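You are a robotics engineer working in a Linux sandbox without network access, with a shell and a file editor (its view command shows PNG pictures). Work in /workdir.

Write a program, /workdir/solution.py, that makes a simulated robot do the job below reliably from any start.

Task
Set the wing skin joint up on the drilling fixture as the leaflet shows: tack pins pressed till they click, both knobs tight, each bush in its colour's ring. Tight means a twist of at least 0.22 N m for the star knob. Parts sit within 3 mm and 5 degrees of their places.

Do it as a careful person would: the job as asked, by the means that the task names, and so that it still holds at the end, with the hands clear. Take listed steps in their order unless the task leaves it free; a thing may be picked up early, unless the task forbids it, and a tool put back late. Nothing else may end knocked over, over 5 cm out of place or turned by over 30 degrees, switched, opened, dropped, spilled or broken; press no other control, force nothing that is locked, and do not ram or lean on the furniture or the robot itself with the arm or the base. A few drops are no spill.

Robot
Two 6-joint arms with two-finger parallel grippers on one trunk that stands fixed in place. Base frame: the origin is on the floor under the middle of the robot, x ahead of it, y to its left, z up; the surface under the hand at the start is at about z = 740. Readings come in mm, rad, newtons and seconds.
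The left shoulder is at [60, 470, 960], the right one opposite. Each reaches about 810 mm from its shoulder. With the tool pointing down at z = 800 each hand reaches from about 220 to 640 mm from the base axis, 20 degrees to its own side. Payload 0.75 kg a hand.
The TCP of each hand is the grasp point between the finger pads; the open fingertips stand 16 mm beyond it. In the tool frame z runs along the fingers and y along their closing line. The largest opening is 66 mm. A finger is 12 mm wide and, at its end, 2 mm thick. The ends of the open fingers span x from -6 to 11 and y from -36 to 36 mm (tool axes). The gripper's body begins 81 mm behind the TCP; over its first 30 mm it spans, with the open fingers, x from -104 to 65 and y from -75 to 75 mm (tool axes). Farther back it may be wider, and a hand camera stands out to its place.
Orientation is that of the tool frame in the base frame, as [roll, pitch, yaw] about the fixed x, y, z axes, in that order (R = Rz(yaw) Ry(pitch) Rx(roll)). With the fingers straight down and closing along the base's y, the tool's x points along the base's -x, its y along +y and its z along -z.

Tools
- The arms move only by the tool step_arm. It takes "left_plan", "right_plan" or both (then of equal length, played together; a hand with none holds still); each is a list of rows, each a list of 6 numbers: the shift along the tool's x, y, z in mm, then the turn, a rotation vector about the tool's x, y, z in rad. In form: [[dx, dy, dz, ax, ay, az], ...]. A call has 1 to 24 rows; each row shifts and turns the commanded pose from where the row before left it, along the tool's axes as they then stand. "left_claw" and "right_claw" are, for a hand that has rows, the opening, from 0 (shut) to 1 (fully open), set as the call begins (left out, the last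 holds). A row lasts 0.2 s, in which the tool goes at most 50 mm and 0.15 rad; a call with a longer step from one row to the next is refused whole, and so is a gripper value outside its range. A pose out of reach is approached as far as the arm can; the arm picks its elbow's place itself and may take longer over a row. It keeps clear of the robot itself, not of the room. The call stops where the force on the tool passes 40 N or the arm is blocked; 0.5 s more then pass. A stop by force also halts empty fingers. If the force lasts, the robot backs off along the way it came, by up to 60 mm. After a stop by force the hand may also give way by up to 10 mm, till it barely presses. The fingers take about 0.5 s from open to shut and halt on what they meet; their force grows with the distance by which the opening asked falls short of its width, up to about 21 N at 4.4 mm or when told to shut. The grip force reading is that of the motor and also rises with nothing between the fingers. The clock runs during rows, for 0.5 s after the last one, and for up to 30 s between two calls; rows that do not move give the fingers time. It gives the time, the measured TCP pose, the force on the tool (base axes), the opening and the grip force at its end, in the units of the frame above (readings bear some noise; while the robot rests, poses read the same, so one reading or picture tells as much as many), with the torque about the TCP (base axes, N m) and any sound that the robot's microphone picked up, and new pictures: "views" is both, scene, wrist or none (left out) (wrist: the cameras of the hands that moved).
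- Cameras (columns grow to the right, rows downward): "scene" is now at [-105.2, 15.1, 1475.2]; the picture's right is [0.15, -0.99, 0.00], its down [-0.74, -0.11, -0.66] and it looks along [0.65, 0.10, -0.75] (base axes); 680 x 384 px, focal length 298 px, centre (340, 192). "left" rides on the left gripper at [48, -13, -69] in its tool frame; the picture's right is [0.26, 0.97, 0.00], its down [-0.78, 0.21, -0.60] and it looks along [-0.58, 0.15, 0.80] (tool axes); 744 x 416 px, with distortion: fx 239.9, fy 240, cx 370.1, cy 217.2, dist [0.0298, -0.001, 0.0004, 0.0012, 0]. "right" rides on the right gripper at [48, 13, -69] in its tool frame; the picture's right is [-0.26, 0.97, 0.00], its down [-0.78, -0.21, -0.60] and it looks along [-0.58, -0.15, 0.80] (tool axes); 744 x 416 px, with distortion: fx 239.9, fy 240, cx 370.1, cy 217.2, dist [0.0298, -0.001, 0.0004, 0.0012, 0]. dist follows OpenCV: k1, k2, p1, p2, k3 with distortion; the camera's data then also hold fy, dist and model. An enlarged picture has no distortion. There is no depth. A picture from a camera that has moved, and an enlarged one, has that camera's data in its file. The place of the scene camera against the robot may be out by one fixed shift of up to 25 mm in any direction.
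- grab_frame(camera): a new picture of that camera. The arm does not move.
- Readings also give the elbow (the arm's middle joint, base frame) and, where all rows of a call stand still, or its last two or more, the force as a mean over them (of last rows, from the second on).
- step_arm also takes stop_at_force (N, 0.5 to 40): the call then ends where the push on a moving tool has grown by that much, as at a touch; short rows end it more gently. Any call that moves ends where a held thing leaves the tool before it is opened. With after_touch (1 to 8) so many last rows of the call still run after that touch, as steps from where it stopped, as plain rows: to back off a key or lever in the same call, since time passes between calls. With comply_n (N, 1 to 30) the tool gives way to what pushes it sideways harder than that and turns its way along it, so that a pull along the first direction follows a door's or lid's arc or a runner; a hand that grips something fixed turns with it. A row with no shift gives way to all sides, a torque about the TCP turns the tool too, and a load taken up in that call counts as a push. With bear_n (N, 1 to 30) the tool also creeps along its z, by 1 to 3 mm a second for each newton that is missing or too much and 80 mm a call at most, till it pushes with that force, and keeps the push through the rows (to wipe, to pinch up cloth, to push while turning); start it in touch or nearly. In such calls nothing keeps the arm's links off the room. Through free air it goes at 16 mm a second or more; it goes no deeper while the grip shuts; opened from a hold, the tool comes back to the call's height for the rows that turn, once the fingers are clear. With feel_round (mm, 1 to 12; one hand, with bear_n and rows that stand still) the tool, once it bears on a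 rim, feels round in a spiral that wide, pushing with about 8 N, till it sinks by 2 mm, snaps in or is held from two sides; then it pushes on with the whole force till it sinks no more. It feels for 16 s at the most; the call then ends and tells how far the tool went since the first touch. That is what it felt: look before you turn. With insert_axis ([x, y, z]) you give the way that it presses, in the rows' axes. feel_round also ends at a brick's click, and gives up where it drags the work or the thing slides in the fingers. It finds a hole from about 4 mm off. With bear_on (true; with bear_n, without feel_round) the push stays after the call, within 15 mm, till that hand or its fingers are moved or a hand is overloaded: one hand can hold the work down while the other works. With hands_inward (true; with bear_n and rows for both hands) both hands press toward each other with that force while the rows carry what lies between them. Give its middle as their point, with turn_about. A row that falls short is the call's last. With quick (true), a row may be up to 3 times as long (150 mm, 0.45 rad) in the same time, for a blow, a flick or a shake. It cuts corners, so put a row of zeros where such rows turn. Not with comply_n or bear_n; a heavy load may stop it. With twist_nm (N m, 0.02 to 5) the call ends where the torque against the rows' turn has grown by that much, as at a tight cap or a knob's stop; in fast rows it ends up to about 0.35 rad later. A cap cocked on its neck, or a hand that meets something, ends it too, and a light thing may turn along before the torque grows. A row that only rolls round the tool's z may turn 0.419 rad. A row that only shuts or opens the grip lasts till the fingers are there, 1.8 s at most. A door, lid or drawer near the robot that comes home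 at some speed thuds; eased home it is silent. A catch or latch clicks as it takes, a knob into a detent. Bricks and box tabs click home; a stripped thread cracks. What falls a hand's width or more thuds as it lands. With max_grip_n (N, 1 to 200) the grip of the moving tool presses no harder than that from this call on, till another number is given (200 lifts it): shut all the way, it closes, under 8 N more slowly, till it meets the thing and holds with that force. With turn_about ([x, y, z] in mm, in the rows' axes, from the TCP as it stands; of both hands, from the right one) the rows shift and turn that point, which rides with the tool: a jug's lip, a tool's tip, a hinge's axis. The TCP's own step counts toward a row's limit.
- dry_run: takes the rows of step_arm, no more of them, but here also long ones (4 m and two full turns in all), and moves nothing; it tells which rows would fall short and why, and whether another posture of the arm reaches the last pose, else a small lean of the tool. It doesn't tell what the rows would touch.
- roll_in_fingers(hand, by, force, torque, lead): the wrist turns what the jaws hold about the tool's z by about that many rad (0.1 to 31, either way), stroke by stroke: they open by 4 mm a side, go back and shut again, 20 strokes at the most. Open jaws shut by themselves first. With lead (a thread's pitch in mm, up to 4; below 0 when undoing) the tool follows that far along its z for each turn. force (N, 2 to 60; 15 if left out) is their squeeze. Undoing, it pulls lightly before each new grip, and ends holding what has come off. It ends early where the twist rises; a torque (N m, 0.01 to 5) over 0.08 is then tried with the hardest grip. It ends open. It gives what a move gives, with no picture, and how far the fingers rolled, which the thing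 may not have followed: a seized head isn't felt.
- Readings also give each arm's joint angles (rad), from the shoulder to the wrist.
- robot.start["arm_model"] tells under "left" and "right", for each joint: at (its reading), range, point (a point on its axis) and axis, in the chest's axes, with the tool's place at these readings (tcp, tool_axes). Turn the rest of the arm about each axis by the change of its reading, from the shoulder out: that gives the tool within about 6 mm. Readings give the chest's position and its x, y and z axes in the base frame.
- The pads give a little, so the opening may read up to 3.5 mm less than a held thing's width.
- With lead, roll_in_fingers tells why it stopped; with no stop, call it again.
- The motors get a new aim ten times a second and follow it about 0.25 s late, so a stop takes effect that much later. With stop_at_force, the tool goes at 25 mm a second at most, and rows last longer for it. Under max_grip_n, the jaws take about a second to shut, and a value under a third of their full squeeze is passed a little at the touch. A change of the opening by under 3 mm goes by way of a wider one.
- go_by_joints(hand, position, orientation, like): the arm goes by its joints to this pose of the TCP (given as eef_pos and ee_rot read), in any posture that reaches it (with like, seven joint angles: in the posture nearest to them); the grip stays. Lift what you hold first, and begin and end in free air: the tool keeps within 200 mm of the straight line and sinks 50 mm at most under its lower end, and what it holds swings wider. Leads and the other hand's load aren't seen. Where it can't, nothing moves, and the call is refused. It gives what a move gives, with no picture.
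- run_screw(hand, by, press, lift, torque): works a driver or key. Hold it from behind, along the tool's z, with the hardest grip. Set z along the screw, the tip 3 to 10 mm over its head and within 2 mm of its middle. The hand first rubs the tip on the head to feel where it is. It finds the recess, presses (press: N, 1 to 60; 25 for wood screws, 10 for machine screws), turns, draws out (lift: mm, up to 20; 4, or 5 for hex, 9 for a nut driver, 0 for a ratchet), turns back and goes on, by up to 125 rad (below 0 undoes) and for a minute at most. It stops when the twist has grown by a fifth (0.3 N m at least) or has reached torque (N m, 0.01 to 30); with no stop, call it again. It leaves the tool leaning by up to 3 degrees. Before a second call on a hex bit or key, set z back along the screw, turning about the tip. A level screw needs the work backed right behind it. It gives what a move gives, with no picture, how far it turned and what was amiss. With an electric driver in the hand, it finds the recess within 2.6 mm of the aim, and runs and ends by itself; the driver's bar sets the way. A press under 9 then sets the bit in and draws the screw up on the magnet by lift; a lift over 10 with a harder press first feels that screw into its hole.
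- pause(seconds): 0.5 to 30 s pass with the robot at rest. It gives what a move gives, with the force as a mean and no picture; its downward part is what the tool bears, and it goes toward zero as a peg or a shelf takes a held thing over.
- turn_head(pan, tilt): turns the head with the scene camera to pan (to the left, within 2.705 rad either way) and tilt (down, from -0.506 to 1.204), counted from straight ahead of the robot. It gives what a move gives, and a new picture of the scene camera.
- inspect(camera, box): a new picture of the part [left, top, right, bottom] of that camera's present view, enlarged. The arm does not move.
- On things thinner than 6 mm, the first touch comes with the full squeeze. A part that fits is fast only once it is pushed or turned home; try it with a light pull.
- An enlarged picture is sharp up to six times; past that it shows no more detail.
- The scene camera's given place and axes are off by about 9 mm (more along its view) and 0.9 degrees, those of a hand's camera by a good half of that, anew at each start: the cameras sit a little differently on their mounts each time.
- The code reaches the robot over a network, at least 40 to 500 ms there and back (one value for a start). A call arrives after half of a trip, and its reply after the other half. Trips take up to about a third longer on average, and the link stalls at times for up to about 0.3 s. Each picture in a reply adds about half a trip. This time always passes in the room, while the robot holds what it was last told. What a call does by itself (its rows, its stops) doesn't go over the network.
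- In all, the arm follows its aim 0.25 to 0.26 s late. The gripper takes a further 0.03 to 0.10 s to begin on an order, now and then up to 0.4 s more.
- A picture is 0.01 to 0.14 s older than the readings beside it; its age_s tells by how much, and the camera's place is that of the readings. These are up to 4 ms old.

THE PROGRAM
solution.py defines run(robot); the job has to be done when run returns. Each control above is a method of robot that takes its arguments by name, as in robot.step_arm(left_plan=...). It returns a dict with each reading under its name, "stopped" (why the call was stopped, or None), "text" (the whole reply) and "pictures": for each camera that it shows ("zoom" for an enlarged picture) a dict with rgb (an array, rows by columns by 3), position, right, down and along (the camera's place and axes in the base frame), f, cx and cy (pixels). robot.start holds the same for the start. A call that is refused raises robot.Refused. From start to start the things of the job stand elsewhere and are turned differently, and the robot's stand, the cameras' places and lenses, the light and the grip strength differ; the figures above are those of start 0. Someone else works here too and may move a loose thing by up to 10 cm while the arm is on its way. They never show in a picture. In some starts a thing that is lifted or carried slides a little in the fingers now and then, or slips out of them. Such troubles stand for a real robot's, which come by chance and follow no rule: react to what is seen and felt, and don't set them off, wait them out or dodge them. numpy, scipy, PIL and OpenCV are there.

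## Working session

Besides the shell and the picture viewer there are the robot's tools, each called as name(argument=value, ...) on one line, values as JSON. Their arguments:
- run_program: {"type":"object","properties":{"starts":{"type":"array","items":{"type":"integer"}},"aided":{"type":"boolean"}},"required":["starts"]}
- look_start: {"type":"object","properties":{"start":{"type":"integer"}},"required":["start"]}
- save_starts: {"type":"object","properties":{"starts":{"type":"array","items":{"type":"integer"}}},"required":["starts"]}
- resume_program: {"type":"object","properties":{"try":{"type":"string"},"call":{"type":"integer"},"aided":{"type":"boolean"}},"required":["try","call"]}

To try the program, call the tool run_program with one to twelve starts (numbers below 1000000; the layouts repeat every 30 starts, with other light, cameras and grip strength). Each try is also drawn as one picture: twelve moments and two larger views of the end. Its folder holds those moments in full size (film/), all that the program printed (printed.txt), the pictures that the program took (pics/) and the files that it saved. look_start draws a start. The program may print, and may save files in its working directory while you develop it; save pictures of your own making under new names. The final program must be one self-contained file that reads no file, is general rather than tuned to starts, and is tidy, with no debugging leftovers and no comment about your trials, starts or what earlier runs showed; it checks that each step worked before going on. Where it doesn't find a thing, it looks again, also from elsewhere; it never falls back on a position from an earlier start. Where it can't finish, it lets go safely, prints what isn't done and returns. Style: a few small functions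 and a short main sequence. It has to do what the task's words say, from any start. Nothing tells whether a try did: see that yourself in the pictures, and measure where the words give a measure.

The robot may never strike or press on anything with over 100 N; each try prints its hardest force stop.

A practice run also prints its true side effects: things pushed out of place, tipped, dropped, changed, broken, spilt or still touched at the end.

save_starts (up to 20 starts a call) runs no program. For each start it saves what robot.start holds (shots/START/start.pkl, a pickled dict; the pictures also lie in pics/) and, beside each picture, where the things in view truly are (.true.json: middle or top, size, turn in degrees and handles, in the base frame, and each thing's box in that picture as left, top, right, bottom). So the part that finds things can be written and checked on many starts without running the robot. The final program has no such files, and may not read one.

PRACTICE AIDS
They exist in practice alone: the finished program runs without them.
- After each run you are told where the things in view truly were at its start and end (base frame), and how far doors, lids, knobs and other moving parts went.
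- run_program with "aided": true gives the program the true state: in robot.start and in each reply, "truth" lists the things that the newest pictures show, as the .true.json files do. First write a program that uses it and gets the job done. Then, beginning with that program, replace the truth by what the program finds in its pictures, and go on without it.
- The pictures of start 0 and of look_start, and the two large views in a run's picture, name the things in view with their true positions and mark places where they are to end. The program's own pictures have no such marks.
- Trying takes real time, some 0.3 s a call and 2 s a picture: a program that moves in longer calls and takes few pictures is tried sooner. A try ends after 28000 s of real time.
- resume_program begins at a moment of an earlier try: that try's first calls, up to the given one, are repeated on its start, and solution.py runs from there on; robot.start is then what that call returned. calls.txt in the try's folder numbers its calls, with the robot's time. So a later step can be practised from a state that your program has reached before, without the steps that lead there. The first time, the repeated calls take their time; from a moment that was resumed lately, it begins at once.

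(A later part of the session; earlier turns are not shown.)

```bash
cd /workdir && cat src/c_fit.py src/d_kin.py src/f_survey.py
```

```text
# ---------------------------------------------------------------- fitting models to pictures

def tone(rgb):
    """Colour coordinates in which brightness counts less than hue."""
    level = np.log(np.maximum(np.asarray(rgb, np.float32), 0) + 25)
    return level - .6 * level.mean(-1, keepdims=True)


class View:
    """A picture, taken by the camera that a body stands for."""

    def __init__(self, picture, camera):
        self.camera, self.f = camera, picture['f']
        self.centre = np.array([picture['cx'], picture['cy']]) - .5
        self.rgb = picture['rgb']
        self.smooth = cv2.GaussianBlur(self.rgb.astype(np.float32), (0, 0), .8)
        self.size = np.array(self.rgb.shape[1::-1])
        some = self.smooth[::8, ::8].reshape(-1, 3)
        wood = some[(norm(unit(some) - unit(np.array(COLOURS['wood'])), axis=1) < .06) & (some[:, 0] > 90)]
        self.gain = COLOURS['wood'] / np.median(wood, axis=0) if len(wood) > 150 else np.full(3, 1.15)

    def masks(self):
        """For each of the COLOURS, the pixels that it explains about as well as any other, in light or shade."""
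        seen = tone(self.smooth * self.gain)
        off = {name: np.minimum(*(norm(seen - tone(np.multiply(rgb, shade)), axis=2) for shade in (1, .62)))
               for name, rgb in COLOURS.items()}
        least = np.min(list(off.values()), axis=0)
        masks = {name: distance < np.minimum(least + .07, .4) for name, distance in off.items()}
        return {**masks, 'print': ~masks['wood']}

    def project(self, points):
        seen = apply(inv(self.camera.frame), points)
        return self.f * seen[..., :2] / np.maximum(seen[..., 2:], 1e-3) + self.centre

    def rays(self, pixels):
        pixels = np.atleast_2d(pixels)
        return unit(np.c_[(pixels - self.centre) / self.f, np.ones(len(pixels))] @ self.camera.frame[:3, :3].T)

    def on_level(self, pixels, z):
        rays = self.rays(pixels)
        return self.camera.place + rays * (z - self.camera.place[2]) / rays[:, 2:]

    def shows(self, pixels, margin=3):
        return ((pixels > margin) & (pixels < self.size - 1 - margin)).all(-1)

    def colours(self, pixels):
        grid = np.asarray(pixels, np.float32).reshape(len(pixels), -1, 2)
        found = cv2.remap(self.smooth, grid[..., 0], grid[..., 1], cv2.INTER_CUBIC, borderMode=cv2.BORDER_REPLICATE)
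        return found.reshape(pixels.shape[:-1] + (3,))

    def flow(self, points, motion):
        """Pixel motion of points, for each of their motions (points x motions x 3)."""
        axes = self.camera.frame[:3, :3]
        seen, motion = ((points - self.camera.place) @ axes)[:, None], motion @ axes
        return self.f / seen[..., 2:] * (motion[..., :2] - seen[..., :2] / seen[..., 2:] * motion[..., 2:])


def cast(eye, rays, bodies):
    """Depth, expected colour and body index of what each ray meets first."""
    depth = np.where(rays[:, 2] < -.05, (TABLE - 6 - eye[2]) / np.minimum(rays[:, 2], -.05), 1e4)
    colour, owner = np.tile(np.array(COLOURS['wood'], float), (len(rays), 1)), np.full(len(rays), -1)
    for index, body in enumerate(bodies):
        frame = body.frame
        start, ways = apply(inv(frame), eye), rays @ frame[:3, :3]
        for solid in body.solids:
            to = solid.middle - start
            near = np.flatnonzero(to @ to - np.maximum(ways @ to, 0) ** 2 <= solid.reach ** 2)
            if len(near):
                far, normal = solid.hit(start, ways[near])
                first = far < depth[near]
                shade = .6 + .4 * (normal[first] @ frame[2, :3])
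                near = near[first]
                depth[near], owner[near] = far[first], index
                colour[near] = shade[:, None] * COLOURS[solid.colour]
    return depth, colour, owner


class Edges:
    """Points on the visible edges of some bodies in a view, with the colour step expected across each."""

    def __init__(self, view, bodies, scene, spacing=7):
        self.view, eye, parts = view, view.camera.place, [(np.zeros((0, 3)), np.zeros((0, 3)), np.zeros(0, int))]
        for index, body in enumerate(bodies):
            frame = body.frame
            start = apply(inv(frame), eye)
            for solid in body.solids:
                if solid.has_edges:
                    step = max(spacing * norm(solid.middle - start) / view.f, .5)
                    parts += [(apply(frame, p), t @ frame[:3, :3].T, np.full(len(p), index))
                              for p, t in solid.edges(start, step)]
        points, tangents, owner = map(np.concatenate, zip(*parts))
        keep = view.shows(view.project(points), 5) & ((points - eye) @ view.camera.frame[:3, 2] > 15)
        points, tangents, owner = points[keep], tangents[keep], owner[keep]
        pixels = view.project(points)
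        way = view.flow(points, tangents[:, None])[:, 0]
        normal = unit(way) @ np.array([[0., 1], [-1, 0]])
        depth, colour, _ = cast(eye, view.rays(np.r_[pixels, pixels + 1.5 * normal, pixels - 1.5 * normal]), scene)
        colour = colour.reshape(3, -1, 3)
        step, far = colour[1] - colour[2], norm(points - eye, axis=1)
        keep = (depth[:len(far)] > far - .6) & (norm(step, axis=1) > 14) & (norm(way, axis=1) > .15 * view.f / far)
        self.points, self.pixels, self.normal, self.step = points[keep], pixels[keep], normal[keep], unit(step[keep])
        self.owner = np.array(bodies + [None])[owner[keep]]

    def strength(self, reach):
        """How well the picture shows the expected step, at each whole offset along the normals."""
        if not len(self.pixels):
            return np.zeros((0, 2 * reach + 1))
        line = self.pixels[:, None] + np.arange(-reach - 1, reach + 2)[:, None] * self.normal[:, None]
        side = 2 * self.normal[:, None, ::-1] * (1, -1)
        left, right = self.view.colours(line + side), self.view.colours(line - side)
        mean = (left + right + self.view.colours(line)) / 3
        slope = (mean[:, 2:] - mean[:, :-2]) / 2
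        size = norm(slope, axis=2)
        fitting = np.maximum((slope * self.step[:, None]).sum(2), .35 * size)
        crossing = norm(left - right, axis=2)[:, 1:-1] / 4
        return fitting * size ** 2 / (size ** 2 + 3 * crossing ** 2 + 1e-6) * self.view.shows(line[:, 1:-1], 1)


def peaks(strength):
    """Edge quality from 0 to 1 at the strength's local maxima, and their offsets between pixels."""
    before, after = np.roll(strength, 1, 1), np.roll(strength, -1, 1)
    top = (strength >= before) & (strength > after) & (strength > 2)
    top[:, [0, -1]] = False
    fine = np.clip((after - before) / (2 * (2 * strength - before - after) + 1e-6), -.5, .5)
    return top * strength ** 2 / (strength ** 2 + 36), fine + np.arange(strength.shape[1]) - strength.shape[1] // 2


def search(quality, slopes, start, weight, random):
    """The parameters that put most points on edges: a cross-entropy search within the prior."""
    reach, rows = quality.shape[1] // 2, np.arange(len(quality))
    mean, spread = np.zeros(len(start)), np.eye(len(start)) * 1.1
    for _ in range(14):
        trials = mean + random.standard_normal((300, len(start))) @ spread.T
        trials[0], trials[1] = mean, 0
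        moves = trials @ slopes.T
        blur = np.clip(.3 * np.sqrt(moves.var(0).mean()), 1, 8)
        field = gaussian_filter1d(maximum_filter1d(quality, 2 * int(blur) + 1, axis=1), blur * .7, axis=1, mode='constant')
        score = field[rows, np.clip(np.rint(moves).astype(int) + reach, 0, 2 * reach)] @ weight
        order = np.argsort(.5 * ((trials + start) ** 2).sum(1) - score)
        best = trials[order[:30]]
        spread = np.linalg.cholesky(.75 * np.atleast_2d(np.cov((best - mean).T)) + .25 * spread @ spread.T
                                    + 1e-9 * np.eye(len(start)))
        mean = best[:12].mean(0)
    return mean


def loose(shift, tilt, axes=np.eye(3), pivot=(0, 0, 0)):
    """A prior: twists of one standard deviation, as columns. Tilts are in degrees, about a pivot off the origin."""
    sigma = np.r_[np.broadcast_to(shift, 3), np.radians(np.broadcast_to(tilt, 3))]
    twists = np.kron(np.eye(2), axes) * sigma
    twists[:3] += np.cross(pivot, twists[3:].T).T
    return twists[:, sigma > 0]


class Fit:
    """Moves the free bodies, within their priors, till the bodies' edges lie on those of the views."""

    def __init__(self, views, bodies, scene, free, rounds=2):
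        self.views, self.bodies, self.scene, self.free = views, bodies, scene, free
        self.first = {body: body.local for body in free}
        ends = np.cumsum([0] + [prior.shape[1] for prior in free.values()])
        self.span = {body: slice(a, b) for body, a, b in zip(free, ends, ends[1:])}
        self.x, self.info = np.zeros(ends[-1]), np.eye(ends[-1])
        random = np.random.default_rng(0)
        for scale in (1, .35, .2)[:rounds]:
            edges, slopes, weight = self.linearise(9)
            if len(slopes) >= 8:
                reach = int(np.clip(3 * scale * np.percentile(norm(slopes, axis=1), 80), 6, 110))
                quality = peaks(np.concatenate([e.strength(reach) for e in edges]))[0]
                self.move(scale * search(quality, slopes * scale, self.x * scale, weight * .5, random))
        for width in (2.2, 1.2):
            self.refine(width)

    def linearise(self, spacing):
        edges = [Edges(view, self.bodies, self.scene, spacing) for view in self.views]
        slopes = []
        for e in edges:
            motion = np.zeros((len(e.points), len(self.x), 3))
            for body, prior in self.free.items():
                share = np.array([owner.rides_on(body) for owner in e.owner], float) - e.view.camera.rides_on(body)
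                arm = (e.points - body.place)[:, None]
                motion[:, self.span[body]] = share[:, None, None] * (prior[:3].T + np.cross(prior[3:].T, arm))
            slopes.append((e.view.flow(e.points, motion) * e.normal[:, None]).sum(2))
        self.owner = np.concatenate([e.owner for e in edges])
        self.source = np.concatenate([np.full(len(e.owner), i) for i, e in enumerate(edges)])
        group = np.array([self.bodies.index(o) for o in self.owner], int) * len(edges) + self.source
        coarse = np.concatenate([.3 * e.view.f / norm(e.points - e.view.camera.place, axis=1) for e in edges])
        weight = np.minimum(1, np.sqrt(120 / np.maximum(np.bincount(group), 1)))[group]
        return edges, np.concatenate(slopes), weight / np.maximum(coarse, 1) ** 2

    def move(self, by):
        self.x = self.x + by
        for body in sorted(self.free, key=lambda b: -sum(b.rides_on(other) for other in self.free)):
            body.frame = nudged(body.frame, self.free[body] @ by[self.span[body]])

    def refine(self, width):
        self.edges, slopes, weight = self.linearise(6)
        quality, offset = peaks(np.concatenate([e.strength(7) for e in self.edges]))
        by, rows = np.zeros(len(self.x)), np.arange(len(slopes))
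        for _ in range(8):
            miss = offset - (slopes @ by)[:, None]
            trust = quality * np.exp(-.5 * (miss / width) ** 2)
            pick = trust.argmax(1)
            pull = slopes.T * (trust[rows, pick] * weight)
            self.info = pull @ slopes + np.eye(len(by))
            by = np.linalg.solve(self.info, pull @ offset[rows, pick] - self.x)
        self.miss = miss[rows, pick]
        self.found = (np.abs(self.miss) < 1.6) & (quality[rows, pick] > .2)
        self.move(by)

    def support(self, body=None, view=None):
        """The share and the number of edge points that the pictures bear out."""
        mine = np.array([body is None or owner is body for owner in self.owner], bool)
        if view is not None:
            mine &= self.source == self.views.index(view)
        return self.found[mine].sum() / max(mine.sum(), 1), int(self.found[mine].sum())

    def spread(self, body):
        """The covariance that is left of the body's twist."""
        part = self.span[body]
        return self.free[body] @ inv(self.info)[part, part] @ self.free[body].T

    def undo(self):
        for body, frame in self.first.items():
            body.local = frame


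def camera_frame(picture):
    axes = Rotation.from_matrix(np.c_[picture['right'], picture['down'], picture['along']]).as_matrix()
    return pose(picture['position'], axes)


# ---------------------------------------------------------------- kinematics

UPPER, ELBOW_BEND, FOREARM, HAND = 305.85, .1961, 300., 199.75
LOWEST, HIGHEST = np.array([-3., -1.75, .1, -2.9, .12, -2.95]), np.array([3., 1.17, 3., 2.9, 2.1, 2.95])


def about(axis, angle):
    c, s = np.cos(angle), np.sin(angle)
    return np.array([[c, 0, s], [0, 1, 0], [-s, 0, c]] if axis == 'y' else [[c, -s, 0], [s, c, 0], [0, 0, 1]])


def links(shoulder, q):
    """The frames of the six joints, and the tool's."""
    frames, frame = [], pose(shoulder)
    offsets = (0 * UP, 0 * UP, UPPER * about('y', ELBOW_BEND)[:, 2], 0 * UP, FOREARM * UP, 0 * UP)
    for axis, angle, offset in zip('zyyzyz', q, offsets):
        frame = frame @ pose(offset, about(axis, angle))
        frames.append(frame)
    return frames + [frame @ pose(HAND * UP)]


def jacobian(shoulder, q):
    *frames, tool = links(shoulder, q)
    axes = np.array([frame[:3, column] for frame, column in zip(frames, (2, 1, 1, 2, 1, 2))])
    return np.c_[np.cross(axes, [tool[:3, 3] - frame[:3, 3] for frame in frames]), axes].T


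def joints_for(shoulder, tool):
    """The joint angles for a tool frame, elbow up, and the distance from the shoulder to the wrist."""
    x, y, z = wrist = tool[:3, 3] - HAND * tool[:3, 2] - shoulder
    stretch = norm(wrist)
    inner = np.arccos(np.clip((UPPER ** 2 + stretch ** 2 - FOREARM ** 2) / (2 * UPPER * stretch), -1, 1))
    outer = np.arccos(np.clip((stretch ** 2 - UPPER ** 2 - FOREARM ** 2) / (2 * UPPER * FOREARM), -1, 1))
    q = [np.arctan2(y, x), np.arctan2(np.hypot(x, y), z) - inner - ELBOW_BEND, outer + ELBOW_BEND]
    r = (about('z', q[0]) @ about('y', q[1] + q[2])).T @ tool[:3, :3]
    q += [np.arctan2(r[1, 2], r[0, 2]), np.arccos(np.clip(r[2, 2], -1, 1)), np.arctan2(r[2, 1], -r[2, 0])]
    return np.array(q), stretch


def hand_axes(heading, lean):
    """Fingers down, leaning forward along the heading, with the camera on their near side."""
    return about('z', heading) @ about('y', np.pi - lean)
# ---------------------------------------------------------------- finding things

MAP_CORNER, MAP_SIZE = np.array([100., -820.]), np.array([900, 1640])
TURNS = dict(fixture=2, block=2, board=2, stringer=2, jig=2, skin=1, leaflet=1, knob=6)
WANTED = dict(fixture=1, jig=1, stringer=1, board=1, skin=2, block=1, leaflet=1,
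              pin=4, knob=2, spacer=2, blue=2, yellow=2, white=2)


def paint(image, points, value):
    """Fills the outline of some points, given as columns and rows."""
    cv2.fillConvexPoly(image, cv2.convexHull(np.rint(np.clip(points, -3e3, 3e3) * 8).astype(np.int32)), value, shift=3)


def evidence(view, body, scene):
    """The share of the body's visible pixels that look more like it than like what is behind it."""
    corners = view.project(apply(body.frame, np.concatenate([solid.points for solid in body.solids])))
    low, high = np.maximum(corners.min(0), 0), np.minimum(corners.max(0), view.size - 1)
    if (high - low < 2).any():
        return 0., 0
    pixels = np.stack(np.meshgrid(*np.linspace(low, high, 30).T), -1).reshape(-1, 2)
    others = [other for other in scene if other is not body]
    _, with_it, owner = cast(view.camera.place, view.rays(pixels), [body] + others)
    pixels, with_it = pixels[owner == 0], with_it[owner == 0]
    without = cast(view.camera.place, view.rays(pixels), others)[1]
    telling = norm(tone(with_it) - tone(without), axis=1) > .15
    seen = tone(view.gain * view.colours(pixels)) if len(pixels) else with_it
    like, unlike = norm(seen - tone(with_it), axis=1), norm(seen - tone(without), axis=1)
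    return ((like < unlike) & (like < .4))[telling].sum() / max(telling.sum(), 1), telling.sum()


def unexplained(view, scene, colour):
    """The pixels of a colour that no known thing accounts for."""
    covered = {name: np.zeros(view.size[::-1], np.uint8) for name in COLOURS}
    for body in scene:
        for solid in body.solids:
            corners = apply(body.frame, solid.points)
            if ((corners - view.camera.place) @ view.camera.frame[:3, 2] > 5).all():
                paint(covered[solid.colour], view.project(corners), 1)
    mask = view.masks[colour] | view.masks['grey'] & (colour == 'black')
    for name, area in covered.items():
        anything = name in (colour, 'paper', 'black') or colour == 'print'
        mask = mask & ~((cv2.dilate(area, np.ones((3, 3))) > 0) & (view.masks[name] | anything))
    return mask.astype(np.float32)


def colour_map(views, scene, colour, heights, cell):
    """From above: where something unknown of a colour may reach through the given heights."""
    xs, ys = (corner + np.arange(0, size, cell) for corner, size in zip(MAP_CORNER, MAP_SIZE))
    points = np.stack(np.broadcast_arrays(xs[None], ys[:, None], TABLE + np.reshape(heights, (-1, 1, 1))), -1)
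    found = np.zeros(points.shape[1:3], np.float32)
    for view in views:
        mask = unexplained(view, scene, colour)
        layers = [cv2.remap(mask, layer[..., 0], layer[..., 1], cv2.INTER_LINEAR)
                  for layer in view.project(points).astype(np.float32)]
        found = np.maximum(found, np.min(layers, axis=0))
    return found


def stencil(shape, frame, cell):
    """A filter that answers to the colour of the shape's first solid, with none of it around."""
    reach = int(max(norm(apply(frame, solid.points)[:, :2], axis=1).max() for solid in shape) / cell) + 5
    inside, whole = np.zeros((2, 2 * reach + 1, 2 * reach + 1), np.float32)
    for solid in sorted(shape, key=lambda solid: apply(frame, solid.points)[:, 2].max()):
        corners = apply(frame, solid.points)[:, :2] / cell + reach
        paint(inside, corners, float(solid.colour == shape[0].colour))
        paint(whole, corners, 1)
    around = cv2.dilate(whole, np.ones((9, 9))) - cv2.dilate(whole, np.ones((3, 3)))
    return inside / inside.sum() - .6 * around / around.sum()


def guesses(kind, views, scene, region, count):
    """The frames on the bench where a thing of this kind is most likely to stand."""
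    shape = [box(0, 20, 426, 40, -1, 0, 'print')] if kind == 'leaflet' else MODELS[kind]
    main = shape[0]
    cell = 4 if main.reach > 50 else 2
    seen = colour_map(views, scene, main.colour, np.percentile(main.points[:, 2], (0, 100)), cell)
    yaws = np.arange(0, 2 * np.pi / TURNS[kind], .1 if cell > 2 else .26) if kind in TURNS else [0.]
    if kind == 'leaflet':
        yaws = -np.pi / 2 + np.arange(-.5, .5, .03)
    scores = np.array([cv2.filter2D(seen, -1, stencil(shape, flat(0, 0, 0, yaw), cell),
                                    borderType=cv2.BORDER_CONSTANT) for yaw in yaws])
    best, frames = np.ascontiguousarray(scores.max(0)), []
    places = MAP_CORNER + cell * np.stack(np.indices(best.shape)[::-1], -1)
    best[((places < region[0]) | (places > region[1])).any(-1)] = 0
    for body in scene:
        for solid in body.solids:
            corners = apply(body.frame, solid.points)
            if corners[:, 2].min() < TABLE + 15:
                paint(best, (corners[:, :2] - MAP_CORNER) / cell, 0)
    while len(frames) < count and best.max() > .15:
        at = np.unravel_index(best.argmax(), best.shape)
        frames.append(flat(*places[at], TABLE, yaws[scores[:, at[0], at[1]].argmax()]))
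        best[norm(places - places[at], axis=-1) < max(14, main.reach / 4)] = 0
    return frames


def on_bench(body, shift, tilt):
    """The prior of a thing that stands level."""
    return loose((shift, shift, 0), (0, 0, tilt * (body.kind in TURNS)))


def likeness(body, views, scene, prior, more=()):
    """Fits a body to the views; tells from 0 to 1 how well they show it there."""
    views = [view for view in views if view.shows(view.project(body.place), -60)]
    if not views:
        return 0.
    fit = Fit(views, [body], scene + [body] * (body not in scene), {body: prior, **dict(more)})
    share, count = np.transpose([evidence(view, body, scene) for view in views])
    return fit.support()[0] * (share @ count) / (count.sum() + 10)


def search_bench(kind, views, scene, region):
    """The likeliest thing of a kind that is not yet in the scene, and how like it the views are."""
    frames = guesses(kind, views, scene, region, 5 if kind not in TURNS or kind == 'knob' else 2)
    if kind == 'skin':
        frames += [frame @ flat(0, 0, 0, np.pi) for frame in frames]
    if kind == 'pin':
        frames = [block.frame @ flat(x, y, 14) for block in scene if block.kind == 'block' for x, y in BLOCK_HOLES]
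    best = 0., None
    for frame in frames:
        body = Body(kind, frame)
        if all(norm(other.place - body.place) > 19 for other in scene if other.kind == kind):
            shift = 1 if kind == 'pin' else 12 if kind == 'leaflet' else 4
            score = likeness(body, views, scene, on_bench(body, shift, 10 if kind == 'knob' else 2.5))
            best = max(best, (score, body), key=lambda found: found[0])
    return best
```

```bash
cd /workdir && cat src/g_cell.py src/h_plan.py src/j_main.py src/z_dev.py build.py tmp/o.sh tmp/m.py tmp/base.py tmp/pl.py
```

```text
# ---------------------------------------------------------------- looking

class Cell:
    """The robot, and what is known of the things on the bench."""

    def __init__(self, robot):
        self.robot, self.things, self.placed, self.eye, self.heard = robot, [], [], Body('camera'), ''
        self.arms = [Arm(self, 'left', 1), Arm(self, 'right', -1)]

    def call(self, control, **arguments):
        self.reply = getattr(self.robot, control)(**arguments)
        self.heard += str(self.reply.get('heard', ''))
        for arm in self.arms:
            arm.read(self.reply)
        return self.reply

    def find(self, kind):
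        return [thing for thing in self.things if thing.kind == kind]

    def scene(self, without=None):
        return self.things + [body for arm in self.arms for body in arm.fingers + ([arm.hand] + arm.links) * (arm is not without)]

    def view(self, points, arm=None):
        """An enlarged picture that shows the points, from a hand's camera or else from the head's."""
        name, camera, lens = (arm.name, arm.camera, arm.lens) if arm else ('scene', self.eye, self.lens)
        seen = apply(inv(camera.frame), points)
        pixels = lens['f'] * seen[:, :2] / np.maximum(seen[:, 2:], 20) + (lens['cx'], lens['cy'])
        size = np.array(lens['rgb'].shape[1::-1])
        half = np.clip((np.ptp(pixels, axis=0) / size).max() / 2, 1 / 12, .45) * size
        middle = np.clip((pixels.min(0) + pixels.max(0)) / 2, half, size - half)
        box = np.r_[middle - half, middle + half].astype(int).tolist()
        return View(self.robot.inspect(camera=name, box=box)['pictures']['zoom'], camera)

    def bench_views(self):
        return [self.view([(x, y + side * 270, TABLE) for x in (215, 900) for side in SIDES]) for y in (480, 0, -480)]

    def look(self, arm, points, bodies, free=(), from_head=False):
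        """Fits the hand's true frame, and those of the free bodies, to new pictures."""
        views = [self.view(points, arm)] + ([self.view(points)] if from_head else [])
        free = {arm.hand: arm.prior(), **dict(free), **({self.eye: loose(.3, .04)} if from_head else {})}
        snapshot(self, views, bodies, free)  #dev
        fit = Fit(views, bodies, self.scene(), free)
        show(fit)  #dev
        return fit


def around(place, reach):
    return place + np.r_[np.eye(3), -np.eye(3)] * reach


def park(cell, *arms):
    for arm in arms or cell.arms:
        if norm(arm.hand.place - arm.home[:3, 3]) > 60:
            arm.travel(arm.home)


def find_missing(cell, views, kinds):
    """Adds to the known things what the views show of those that are missing."""
    for kind in kinds:
        while len(cell.find(kind)) < WANTED[kind]:
            middle = cell.things[0].place[1] if cell.things else 0
            score, body = search_bench(kind, views, cell.scene(), np.array([(220, middle - 630), (860, middle + 630)]))
            note(f'find {kind} {score:.2f} {body and body.place.round(1)}')  #dev
            if score < .3:
                break
            cell.things.append(body)


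def survey(cell):
    """Finds everything on the bench; the parts' known sizes correct the head camera's tilt and height."""
    cell.lens = cell.call('turn_head', pan=0, tilt=.88)['pictures']['scene']
    cell.eye.frame = camera_frame(cell.lens)
    views = cell.bench_views()
    for kinds in (['fixture'], list(WANTED)[:6]):
        find_missing(cell, views, kinds)
        Fit(views, cell.things, cell.scene(), {cell.eye: loose((0, 0, 12), (.8, .8, 0)),
                                              **{thing: on_bench(thing, 10, 1) for thing in cell.things}},
            2 if len(kinds) == 1 else 0)
    find_missing(cell, views, WANTED)


def calibrate_camera(cell, arm):
    """Finds a hand camera's place on the hand from its sight of the fingers."""
    prior = loose(3, .5)
    for opening in (WIDEST, 24):
        arm.grip(opening)
        fit = Fit([cell.view(around(arm.hand.place, 45), arm)], arm.fingers, arm.fingers, {arm.camera: prior})
        show(fit)  #dev
        prior = np.linalg.cholesky(fit.spread(arm.camera))


def calibrate_arm(cell, arm):
    """Learns an arm's errors from its sight of the fixture in several postures."""
    fixture, good = cell.things[0], 0
    for y, z, heading, lean in ((130, 130, .9, .3), (90, 110, 1.55, .5), (170, 110, .1, 0), (60, 110, .7, .75),
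                                (150, 150, 1.2, .1), (120, 120, .5, .3)):
        arm.travel(pose(fixture.place + (-50, y * arm.side, z), hand_axes(-heading * arm.side, lean)), WIDEST)
        fit = cell.look(arm, around(fixture.place, 200), cell.things[:6])
        if fit.support()[0] > .5:
            arm.learn(fit)
            good += 1
        else:
            fit.undo()
        if good == 4:
            return
    raise Trouble(f'the {arm.name} camera does not make the fixture out')


# ---------------------------------------------------------------- choosing an arm and a grasp

EASY = 8
GRIPS = dict(board=((0, 0, 10), 50), skin=((0, 12, 13), 4), stringer=((0, 0, 13), 4), jig=((0, 0, 8.5), 58),
             pin=((0, 0, 40), 12.8), spacer=((0, 0, 13), 22), knob=((0, 0, 18), 33),
             **{colour: ((0, 0, 38), 20) for colour in BUSHES})


class Seat:
    """Where a part belongs, on a support or on the bench, and how far above that it starts to go in."""

    def __init__(self, kind, support, local, entry):
        self.kind, self.support, self.local, self.entry = kind, support, local, entry

    @property
    def frame(self):
        return self.support.frame @ self.local if self.support else self.local


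def spins(count):
    return [flat(0, 0, 0, 2 * np.pi * k / count) for k in range(count)]


def grasps(kind):
    """Frames of the hand in the part's, each with how awkward it is."""
    for heading in (0, np.pi)[:1 + (kind == 'skin')]:
        for back in (0, 15, 30, 45) if kind == 'skin' else (0,):
            for lean in np.radians(np.arange(0, 56, 5)):
                place = np.add(GRIPS[kind][0], (-back * np.cos(heading), 0, 0))
                pinch = PINCH * (kind != 'knob', 1, 1)
                yield (lean / .5) ** 2 + (back / 10) ** 2, pose(place, hand_axes(heading, lean)) @ pose(-pinch)


def strain(arm, hand):
    """How awkward a frame of the hand is for the arm."""
    if joints_for(arm.shoulder, hand)[1] > STRETCH + 25:
        return np.inf
    reading = nudged(hand, -arm.effects(hand) @ arm.errors)
    (q, low), (_, high) = (joints_for(arm.shoulder, shifted(reading, UP * z)) for z in (0, 60))
    if max(low, high) > STRETCH or (q < LOWEST).any() or (q > HIGHEST).any():
        return np.inf
    return (max(low - 550, 0) / 16) ** 2 + (max(q[1] - 1.05, 0) / .05) ** 2 + (.3 / q[4]) ** 2 + (q[3] / 1.5) ** 2 + (q[5] / 2) ** 4


class Site:
    """The room for a hand around a part, where it is or where it is to be."""

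    def __init__(self, cell, part, frame, count):
        others = [thing for thing in cell.things if thing is not part]
        self.frames, self.width = [frame @ spin for spin in spins(count)], GRIPS[part.kind][1]
        self.for_fingers = Relief(others, frame[:3, 3], 170, 1.)
        self.for_palm = Relief(others + [Body(part.kind, frame)], frame[:3, 3], 330, 3.)

    def crowding(self, hand, opening):
        fingers = apply(hand, np.concatenate([outline_of(('finger', side), 4) + (0, side * opening / 2, 0) for side in SIDES]))
        palm = apply(hand, outline_of('palm', 10))
        return (sum(cost for margin, cost in ((1, np.inf), (3, 6), (6, 2)) if self.for_fingers.clearance(fingers, margin) < .5)
                + sum(cost for margin, cost in ((3, np.inf), (9, 4), (18, 1)) if self.for_palm.clearance(palm, margin) < margin))

    def best(self, arm, grasp, gaps=(16, 9)):
        """The least cost of a grasp here, with the part's frame and the opening for it."""
        best = np.inf, None, None
        for cost, frame in sorted(((strain(arm, frame @ grasp), frame) for frame in self.frames), key=lambda found: found[0]):
            for rank, extra in enumerate(gaps):
                if cost + rank < best[0]:
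                    opening = min(self.width + extra, WIDEST)
                    best = min(best, (cost + rank + self.crowding(frame @ grasp, opening), frame, opening),
                               key=lambda found: found[0])
        return best


def seat_site(cell, part, seat):
    return Site(cell, part, seat.frame, TURNS[part.kind] if part.kind in LONG else 24)


def plan(cell, part, seat):
    """The best way to carry a part to a seat with one hand: its cost, the arm, the grasp and the opening."""
    source, target = Site(cell, part, part.frame, TURNS.get(part.kind, 24)), seat_site(cell, part, seat)
    best = np.inf, None, None, None
    for (cost, grasp), arm in itertools.product(grasps(part.kind), cell.arms):
        cost *= 40 if part.kind == 'knob' and seat.support else 1
        if cost < best[0]:
            taking, frame, opening = source.best(arm, grasp)
            if cost + taking < best[0]:
                best = min(best, (cost + taking + target.best(arm, grasp, (8,))[0], arm, inv(part.frame) @ frame @ grasp, opening),
                           key=lambda found: found[0])
    return best


def free_spots(cell, part):
    """Clear places on the bench for a part, beginning in front of the fixture, where both arms reach best."""
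    relief, (x, y, z) = Relief([thing for thing in cell.things if thing is not part]), cell.things[0].place
    spots = [flat(x - back, y + side, z, np.radians(yaw)) for back in (165, 135, 60, -20) for side in range(-480, 481, 40)
             for yaw in ((90, -90, 45, -45, 0, 180) if part.kind in LONG else (0,))[::1 + (TURNS.get(part.kind) == 2)]]
    spots = [spot for spot in spots if relief.clearance(apply(spot, outline_of(part.kind, 12)), 28) > -8]
    return sorted(spots, key=lambda spot: norm(spot[:2, 3] - (x - 200, 0)))


def free_seats(cell, part):
    """Places where a part can be left standing."""
    if part.kind != 'pin':
        return [Seat(part.kind, None, spot, 0) for spot in free_spots(cell, part)]
    holes = [Seat('pin', block, flat(x, y, 14), 18) for block in cell.find('block') for x, y in BLOCK_HOLES]
    return [hole for hole in holes if all(norm(pin.place - hole.frame[:3, 3]) > 20 for pin in cell.find('pin') if pin is not part)]


def stop_over(cell, part, seat):
    """The cost and the seat of a place where a part can change hands or grasps. A pin has to stand in a spacer."""
    spacers = [spacer for spacer in cell.find('spacer') if spacer not in cell.placed]
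    if part.kind == 'pin':
        holders = spacers + [Body('spacer', spot) for spot in free_spots(cell, spacers[0])]
        stops = [Seat('pin', holder, flat(0, 0, 6), 18) for holder in holders]
    else:
        stops = free_seats(cell, part)
    best, start = (np.inf, None), part.frame
    for stop in stops[:60]:
        cost = plan(cell, part, stop)[0]
        if cost < best[0]:
            part.frame = stop.frame
            best = min(best, (cost + plan(cell, part, seat)[0], stop), key=lambda found: found[0])
            part.frame = start
        if best[0] < EASY:
            break
    return best


# ---------------------------------------------------------------- the job

def far_first(seats):
    return sorted(seats, key=lambda seat: -norm(seat.frame[:2, 3] - (60, -470)))


def leaflet_order(cell):
    """The seats, in the order in which they are to be filled."""
    fixture, stringer, jig = (cell.find(kind)[0] for kind in ('fixture', 'stringer', 'jig'))
    return ([Seat('board', fixture, flat(0, 0, 12), 16),
             Seat('skin', fixture, flat(0, 38, 28), 11), Seat('skin', fixture, flat(0, -38, 28, np.pi), 11),
             Seat('stringer', fixture, flat(0, 0, 32), 56)]
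            + far_first([Seat('pin', fixture, flat(100 * x, 21 * y, 18), 18) for x, y in CORNERS])
            + [Seat('spacer', fixture, flat(155 * x, 0, 36), 52) for x in SIDES]
            + [Seat('jig', fixture, flat(0, 0, 60), 28)]
            + [Seat('knob', fixture, flat(155 * x, 0, 72), 16) for x in SIDES]
            + [Seat(colour, jig, flat(x, y, -17), 29) for x, y, colour in RINGS])


def fill(cell, seat):
    """Brings the handiest loose part of the kind to a seat, with a stop on the way if one hand cannot do it well."""
    loose_parts = [part for part in cell.find(seat.kind) if part not in cell.placed]
    if not loose_parts:
        raise Trouble(f'no {seat.kind} is to be seen')
    way, part = min(((plan(cell, part, seat), part) for part in loose_parts), key=lambda found: found[0][0])
    if way[0] > EASY:
        cost, stop = stop_over(cell, part, seat)
        note(f'direct {way[0]:.1f} stop-over {cost:.1f}')  #dev
        if cost + 5 < way[0]:
            if stop.support and stop.support not in cell.things:
                stop.support = fill(cell, Seat('spacer', None, stop.support.frame, 0))
            carry(cell, part, stop, plan(cell, part, stop))
            way = plan(cell, part, seat)
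    carry(cell, part, seat, way)
    return part


def empty_hand(cell, arm):
    """Sets down what a hand still holds, at a free place if it can."""
    part = arm.held
    if part and arm.width > GRIPS[part.kind][1] / 2 and arm.slide(70, 22) < 10:
        for stop in free_seats(cell, part):
            if seat_site(cell, part, stop).best(arm, inv(part.local), (8,))[0] < 3 * EASY:
                insert(cell, arm, stop)
                release(cell, arm, stop)
                break


def recover(cell):
    """Gets both hands empty and away, then finds anew where the loose parts are."""
    for arm in cell.arms:
        try:
            empty_hand(cell, arm)
        except Trouble as trouble:
            note(f'!! {trouble}')  #dev
        if arm.held:
            cell.things.remove(arm.held)
            arm.held = None
        if norm(arm.hand.place - arm.home[:3, 3]) > 60:
            arm.send([arm.poised(.4)] * 4, arm.width + 10)
            arm.slide(60, 30)
    park(cell)
    views = cell.bench_views()
    for thing in cell.things[1:]:
        if thing not in cell.placed:
            frame = thing.frame
            score = likeness(thing, views, cell.scene(), on_bench(thing, 1.5, 1))
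            note(f'check {thing.kind} {score:.2f} {gap(frame, thing.frame)[:3].round(1)}')  #dev
            if score < .3:
                cell.things.remove(thing)
    find_missing(cell, views, WANTED)


def prepare(robot):
    if DEV['cfg'].get('resume'): return resumed(robot)  #dev
    cell = Cell(robot)
    for arm in cell.arms:
        arm.travel(arm.home)
        calibrate_camera(cell, arm)
    survey(cell)
    for arm in cell.arms[::-1]:
        calibrate_arm(cell, arm)
        if arm.side < 0:
            park(cell, arm)
    cell.todo = leaflet_order(cell)
    return cell


def run(robot):
    robot = dev_start(robot)  #dev
    cell, troubles = prepare(robot), 0
    while cell.todo:
        if not dev_go(cell): return  #dev
        try:
            cell.placed.append(fill(cell, cell.todo[0]))
            cell.todo.pop(0)
        except Trouble as trouble:
            note(f'!! {trouble}')  #dev
            troubles += 1
            if troubles > 4:
                return
            recover(cell)
    park(cell)


# ---- development aids
import pickle as _pk, time as _tm, sys as _sys, types as _ty, os as _os, json as _js
np.set_printoptions(precision=3, suppress=True, linewidth=200)
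_m = _sys.modules['sol'] = _ty.ModuleType('sol')
for _n, _c in list(globals().items()):
    if isinstance(_c, type) and _c.__module__ == Body.__module__ and _n != 'Body':
        setattr(_m, _n, _c)
_m.Body = Body
for _c in list(vars(_m).values()):
    if isinstance(_c, type): _c.__module__ = 'sol'
Cell.__getstate__ = lambda self: {k: v for k, v in self.__dict__.items() if k not in ('robot', 'reply')}
View.__getstate__ = lambda self: {k: v for k, v in self.__dict__.items() if k not in ('smooth', 'masks')}
def _set(self, d):
    self.__dict__.update(d); self.smooth = cv2.GaussianBlur(self.rgb.astype(np.float32), (0, 0), .8)
View.__setstate__ = _set
DEV = dict(n=0, t=0, t0=_tm.time(), on=False, cfg={})
class Logged:
    def __init__(self, robot):
        self.r = robot; self.Refused = robot.Refused; self.start = robot.start; self.f = open('log.pkl', 'wb')
    def __getattr__(self, name):
        def call(**kw):
            DEV['n'] += 1
            rep = getattr(self.r, name)(**kw)
            DEV['t'] = rep.get('time_s', DEV['t'])
            _pk.dump((name, kw, {k: v for k, v in rep.items() if k != 'pictures'}, DEV['n']), self.f); self.f.flush()
            if rep.get('stopped'): note(f'   stopped: {rep["stopped"][:110]}')
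            extra = [l for l in rep['text'].split('\n') if not l.startswith(('left_', 'right_', 'time_s', 'chest', 'head pan', 'stopped', 'stops so far')) and 'joints allow' not in l]
            if extra and name not in ('inspect', 'turn_head'): note(f'   text: {" / ".join(extra)[:300]}')
            return rep
        return call
def note(text):
    if DEV['on']: DEV['out'].write(f'{DEV["n"]:4d} {DEV["t"]:6.0f} {_tm.time() - DEV["t0"]:5.0f} {text}\n')
    else: print(text)
def dev_start(robot):
    DEV['out'] = open('out.txt', 'w', buffering=1); DEV['on'] = True; _os.makedirs('dbg', exist_ok=True)
    DEV['cfg'] = _js.load(open('/workdir/dev.json'))
    return Logged(robot)
def overlay(fit, k=0, s=1):
    e = fit.edges[k]; im = cv2.resize(e.view.rgb, None, fx=s, fy=s, interpolation=cv2.INTER_CUBIC)
    for p, ok in zip(e.pixels, fit.found[fit.source == k]):
        cv2.circle(im, tuple(np.rint(((p + .5) * s - .5) * 8).astype(int)), 8, (0, 255, 0) if ok else (255, 0, 255), -1, cv2.LINE_AA, 3)
    return im
def show(fit):
    note('look ' + ' '.join(f'{str(b.kind)[:8]} {fit.support(b)[0]:.2f}/{fit.support(b)[1]}' for b in fit.bodies if (fit.owner == b).any()) + f' |x| {norm(fit.x):.1f}')
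    if DEV['on']:
        ims = [cv2.resize(overlay(fit, k), (744, 417)) for k in range(len(fit.views))]
        cv2.imwrite(f'dbg/{DEV["n"]:04d}.jpg', np.hstack(ims)[..., ::-1], [1, 92])
def snapshot(cell, *more):
    if DEV['on']: _pk.dump((cell, *more), open(f'dbg/{DEV["n"]:04d}.pkl', 'wb'))
def dev_go(cell):
    _pk.dump(cell, open(f'state{DEV["n"]:04d}_{len(cell.todo)}.pkl', 'wb'))
    return len(cell.todo) > DEV['cfg'].get('left', 0)
def resumed(robot):
    if DEV['cfg'].get('resume'):
        cell = _pk.load(open(DEV['cfg']['resume'], 'rb')); cell.robot = robot; cell.heard = ''
        DEV['n'] = int(_os.path.basename(DEV['cfg']['resume'])[5:9])
        for arm in cell.arms:
            arm.read(robot.start)
            if getattr(arm, 'rest', None) is None: arm.rest = arm.twist(arm.reading, LAG)
        seats = leaflet_order(cell); cell.todo = seats[len(seats) - len(cell.todo):]
        for part, seat in zip(cell.placed, seats):
            if part.kind in LONG: part.frame = min((seat.frame @ spin for spin in spins(TURNS[part.kind])), key=lambda frame: norm(gap(frame, part.frame)[3:]))
        return cell
def dev_look(cell, arm, seat):
    part = arm.held
    fit = cell.look(arm, focus(part, part.frame), [part, cell.things[0]] + cell.placed, {part: in_hand(arm, 2, 5)}, from_head=True)
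    g = min((gap(part.frame, seat.frame @ s) for s in spins(72)), key=lambda g: norm(g[3:]))
    note(f'   devlook miss {g[:3].round(1)} {(g[3:] * 1e3).round()} in hand {gap(fit.first[part], part.local).round(3)}'); fit.undo()

def report(arm, goal, tag):
    part = arm.held; h = LONG.get(part.kind, 0); pts = np.array([(-h, 0, 0), (h, 0, 0)])
    e = apply(inv(goal) @ part.frame, pts) - pts
    r = turn_of((inv(goal) @ part.frame)[:3, :3])
    note(f'@ {tag} s {e[0, 0]:.1f} l {e[:, 1].round(1)} z {e[:, 2].round(1)} roll {r[0]:.2f} {r[1]:.2f} F {(arm.force @ goal[:3, :3]).round(1)}')
import sys,json,re
parts='a_base b_solid b_parts c_fit d_kin f_survey e_arm g_cell h_plan i_skills j_main'.split()
src='\n\n\n'.join(open(f'/workdir/src/{p}.py').read().strip('\n') for p in parts)+'\n'
if sys.argv[1:]==['final']:
    src=''.join(l for l in src.splitlines(True) if not l.rstrip().endswith('#dev'))
else:
    src+=open('/workdir/src/z_dev.py').read()
    json.dump(dict((a.split('=')[0],int(a.split('=')[1]) if a.split('=')[1].isdigit() else a.split('=')[1]) for a in sys.argv[1:]),open('/workdir/dev.json','w'))
open('/workdir/solution.py','w').write(src)
#!/bin/bash
# usage: o.sh run [extra-regex] : short log
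grep -E "====|@|text:|released|pick w|Trouble|!!|direct|stopped: .*(limit|left the|blocked)${2:+|$2}" /workdir/runs/$1/out.txt | sed -E 's/np.float64//; s/ +/ /g; s/text: the (left|right) tool went since the first touch/went/' | cut -c1-130; tail -2 /workdir/runs/$1/printed.txt | cut -c1-200
import cv2,sys,numpy as np
# usage: m.py out cols height files...   (each picture is scaled to the height; rows are packed)
out,cols,h=sys.argv[1],int(sys.argv[2]),int(sys.argv[3]); ims=[]
for f in sys.argv[4:]:
    im=cv2.imread(f); im=cv2.resize(im,(int(h*im.shape[1]/im.shape[0]),h),interpolation=cv2.INTER_AREA if im.shape[0]>h else cv2.INTER_CUBIC)
    cv2.putText(im,f.split('/')[-1][:9],(3,13),0,.45,(0,255,255),1); ims.append(im)
rows=[np.hstack(ims[i:i+cols]) for i in range(0,len(ims),cols)]; w=max(r.shape[1] for r in rows)
cv2.imwrite(out,np.vstack([np.pad(r,((0,0),(0,w-r.shape[1]),(0,0))) for r in rows]))
import sys,time,pickle,glob; sys.path.insert(0,'/workdir')
exec(open('/workdir/solution.py').read())
def snap(run,n): return pickle.load(open(f'/workdir/runs/{run}/dbg/{n:04d}.pkl','rb'))
def crop(view,pt,marks,half=40,s=6,cols=None):
    c=np.rint(view.project(np.array(pt,float))).astype(int); im=np.pad(view.rgb,((200,200),(200,200),(0,0)))
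    im=im[c[1]-half+200:c[1]+half+200,c[0]-half+200:c[0]+half+200]
    im=cv2.resize(im,None,fx=s,fy=s,interpolation=cv2.INTER_CUBIC)
    for p in view.project(np.array(marks,float)):
        cv2.circle(im,tuple(np.rint((p-c+half+.5)*s-.5).astype(int)),1,(255,0,255),-1)
    return im
def save(ims,f='/workdir/tmp/a.png',cols=4):
    h=max(i.shape[0] for i in ims); w=max(i.shape[1] for i in ims); ims=[np.pad(i,((0,h-i.shape[0]),(0,w-i.shape[1]),(0,0))) for i in ims]
    cols=min(cols,len(ims))
    while len(ims)%cols: ims.append(ims[0]*0)
    cv2.imwrite(f,np.vstack([np.hstack(ims[i:i+cols]) for i in range(0,len(ims),cols)])[...,::-1])
import sys,time,pickle; sys.path.insert(0,'/workdir')
exec(open('/workdir/solution.py').read())
class R: pass
def carry(cell,part,seat,way):
    global line
    line+=f' {seat.kind}{"" if seat.support else "*"}:{way[0]:.0f}{way[1].name[0] if way[1] else ""}{int(np.degrees(np.arccos(-way[2][2,2]*.9999))) if way[1] else ""}'
    part.frame=seat.frame
note=lambda t:0
for s in map(int,sys.argv[1:]):
    r=R(); r.start=pickle.load(open(f'/workdir/shots/{s}/start.pkl','rb'))
    cell=Cell(r); cell.things=[Body(k,f) for k,f in pickle.load(open(f'/workdir/tmp/layout{s}.pkl','rb'))]
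    line=f'start {s} {cell.things[0].place[:2].round()}'; t=time.time()
    for seat in leaflet_order(cell):
        cell.placed.append(fill(cell,seat))
    print(line,round(time.time()-t))
```

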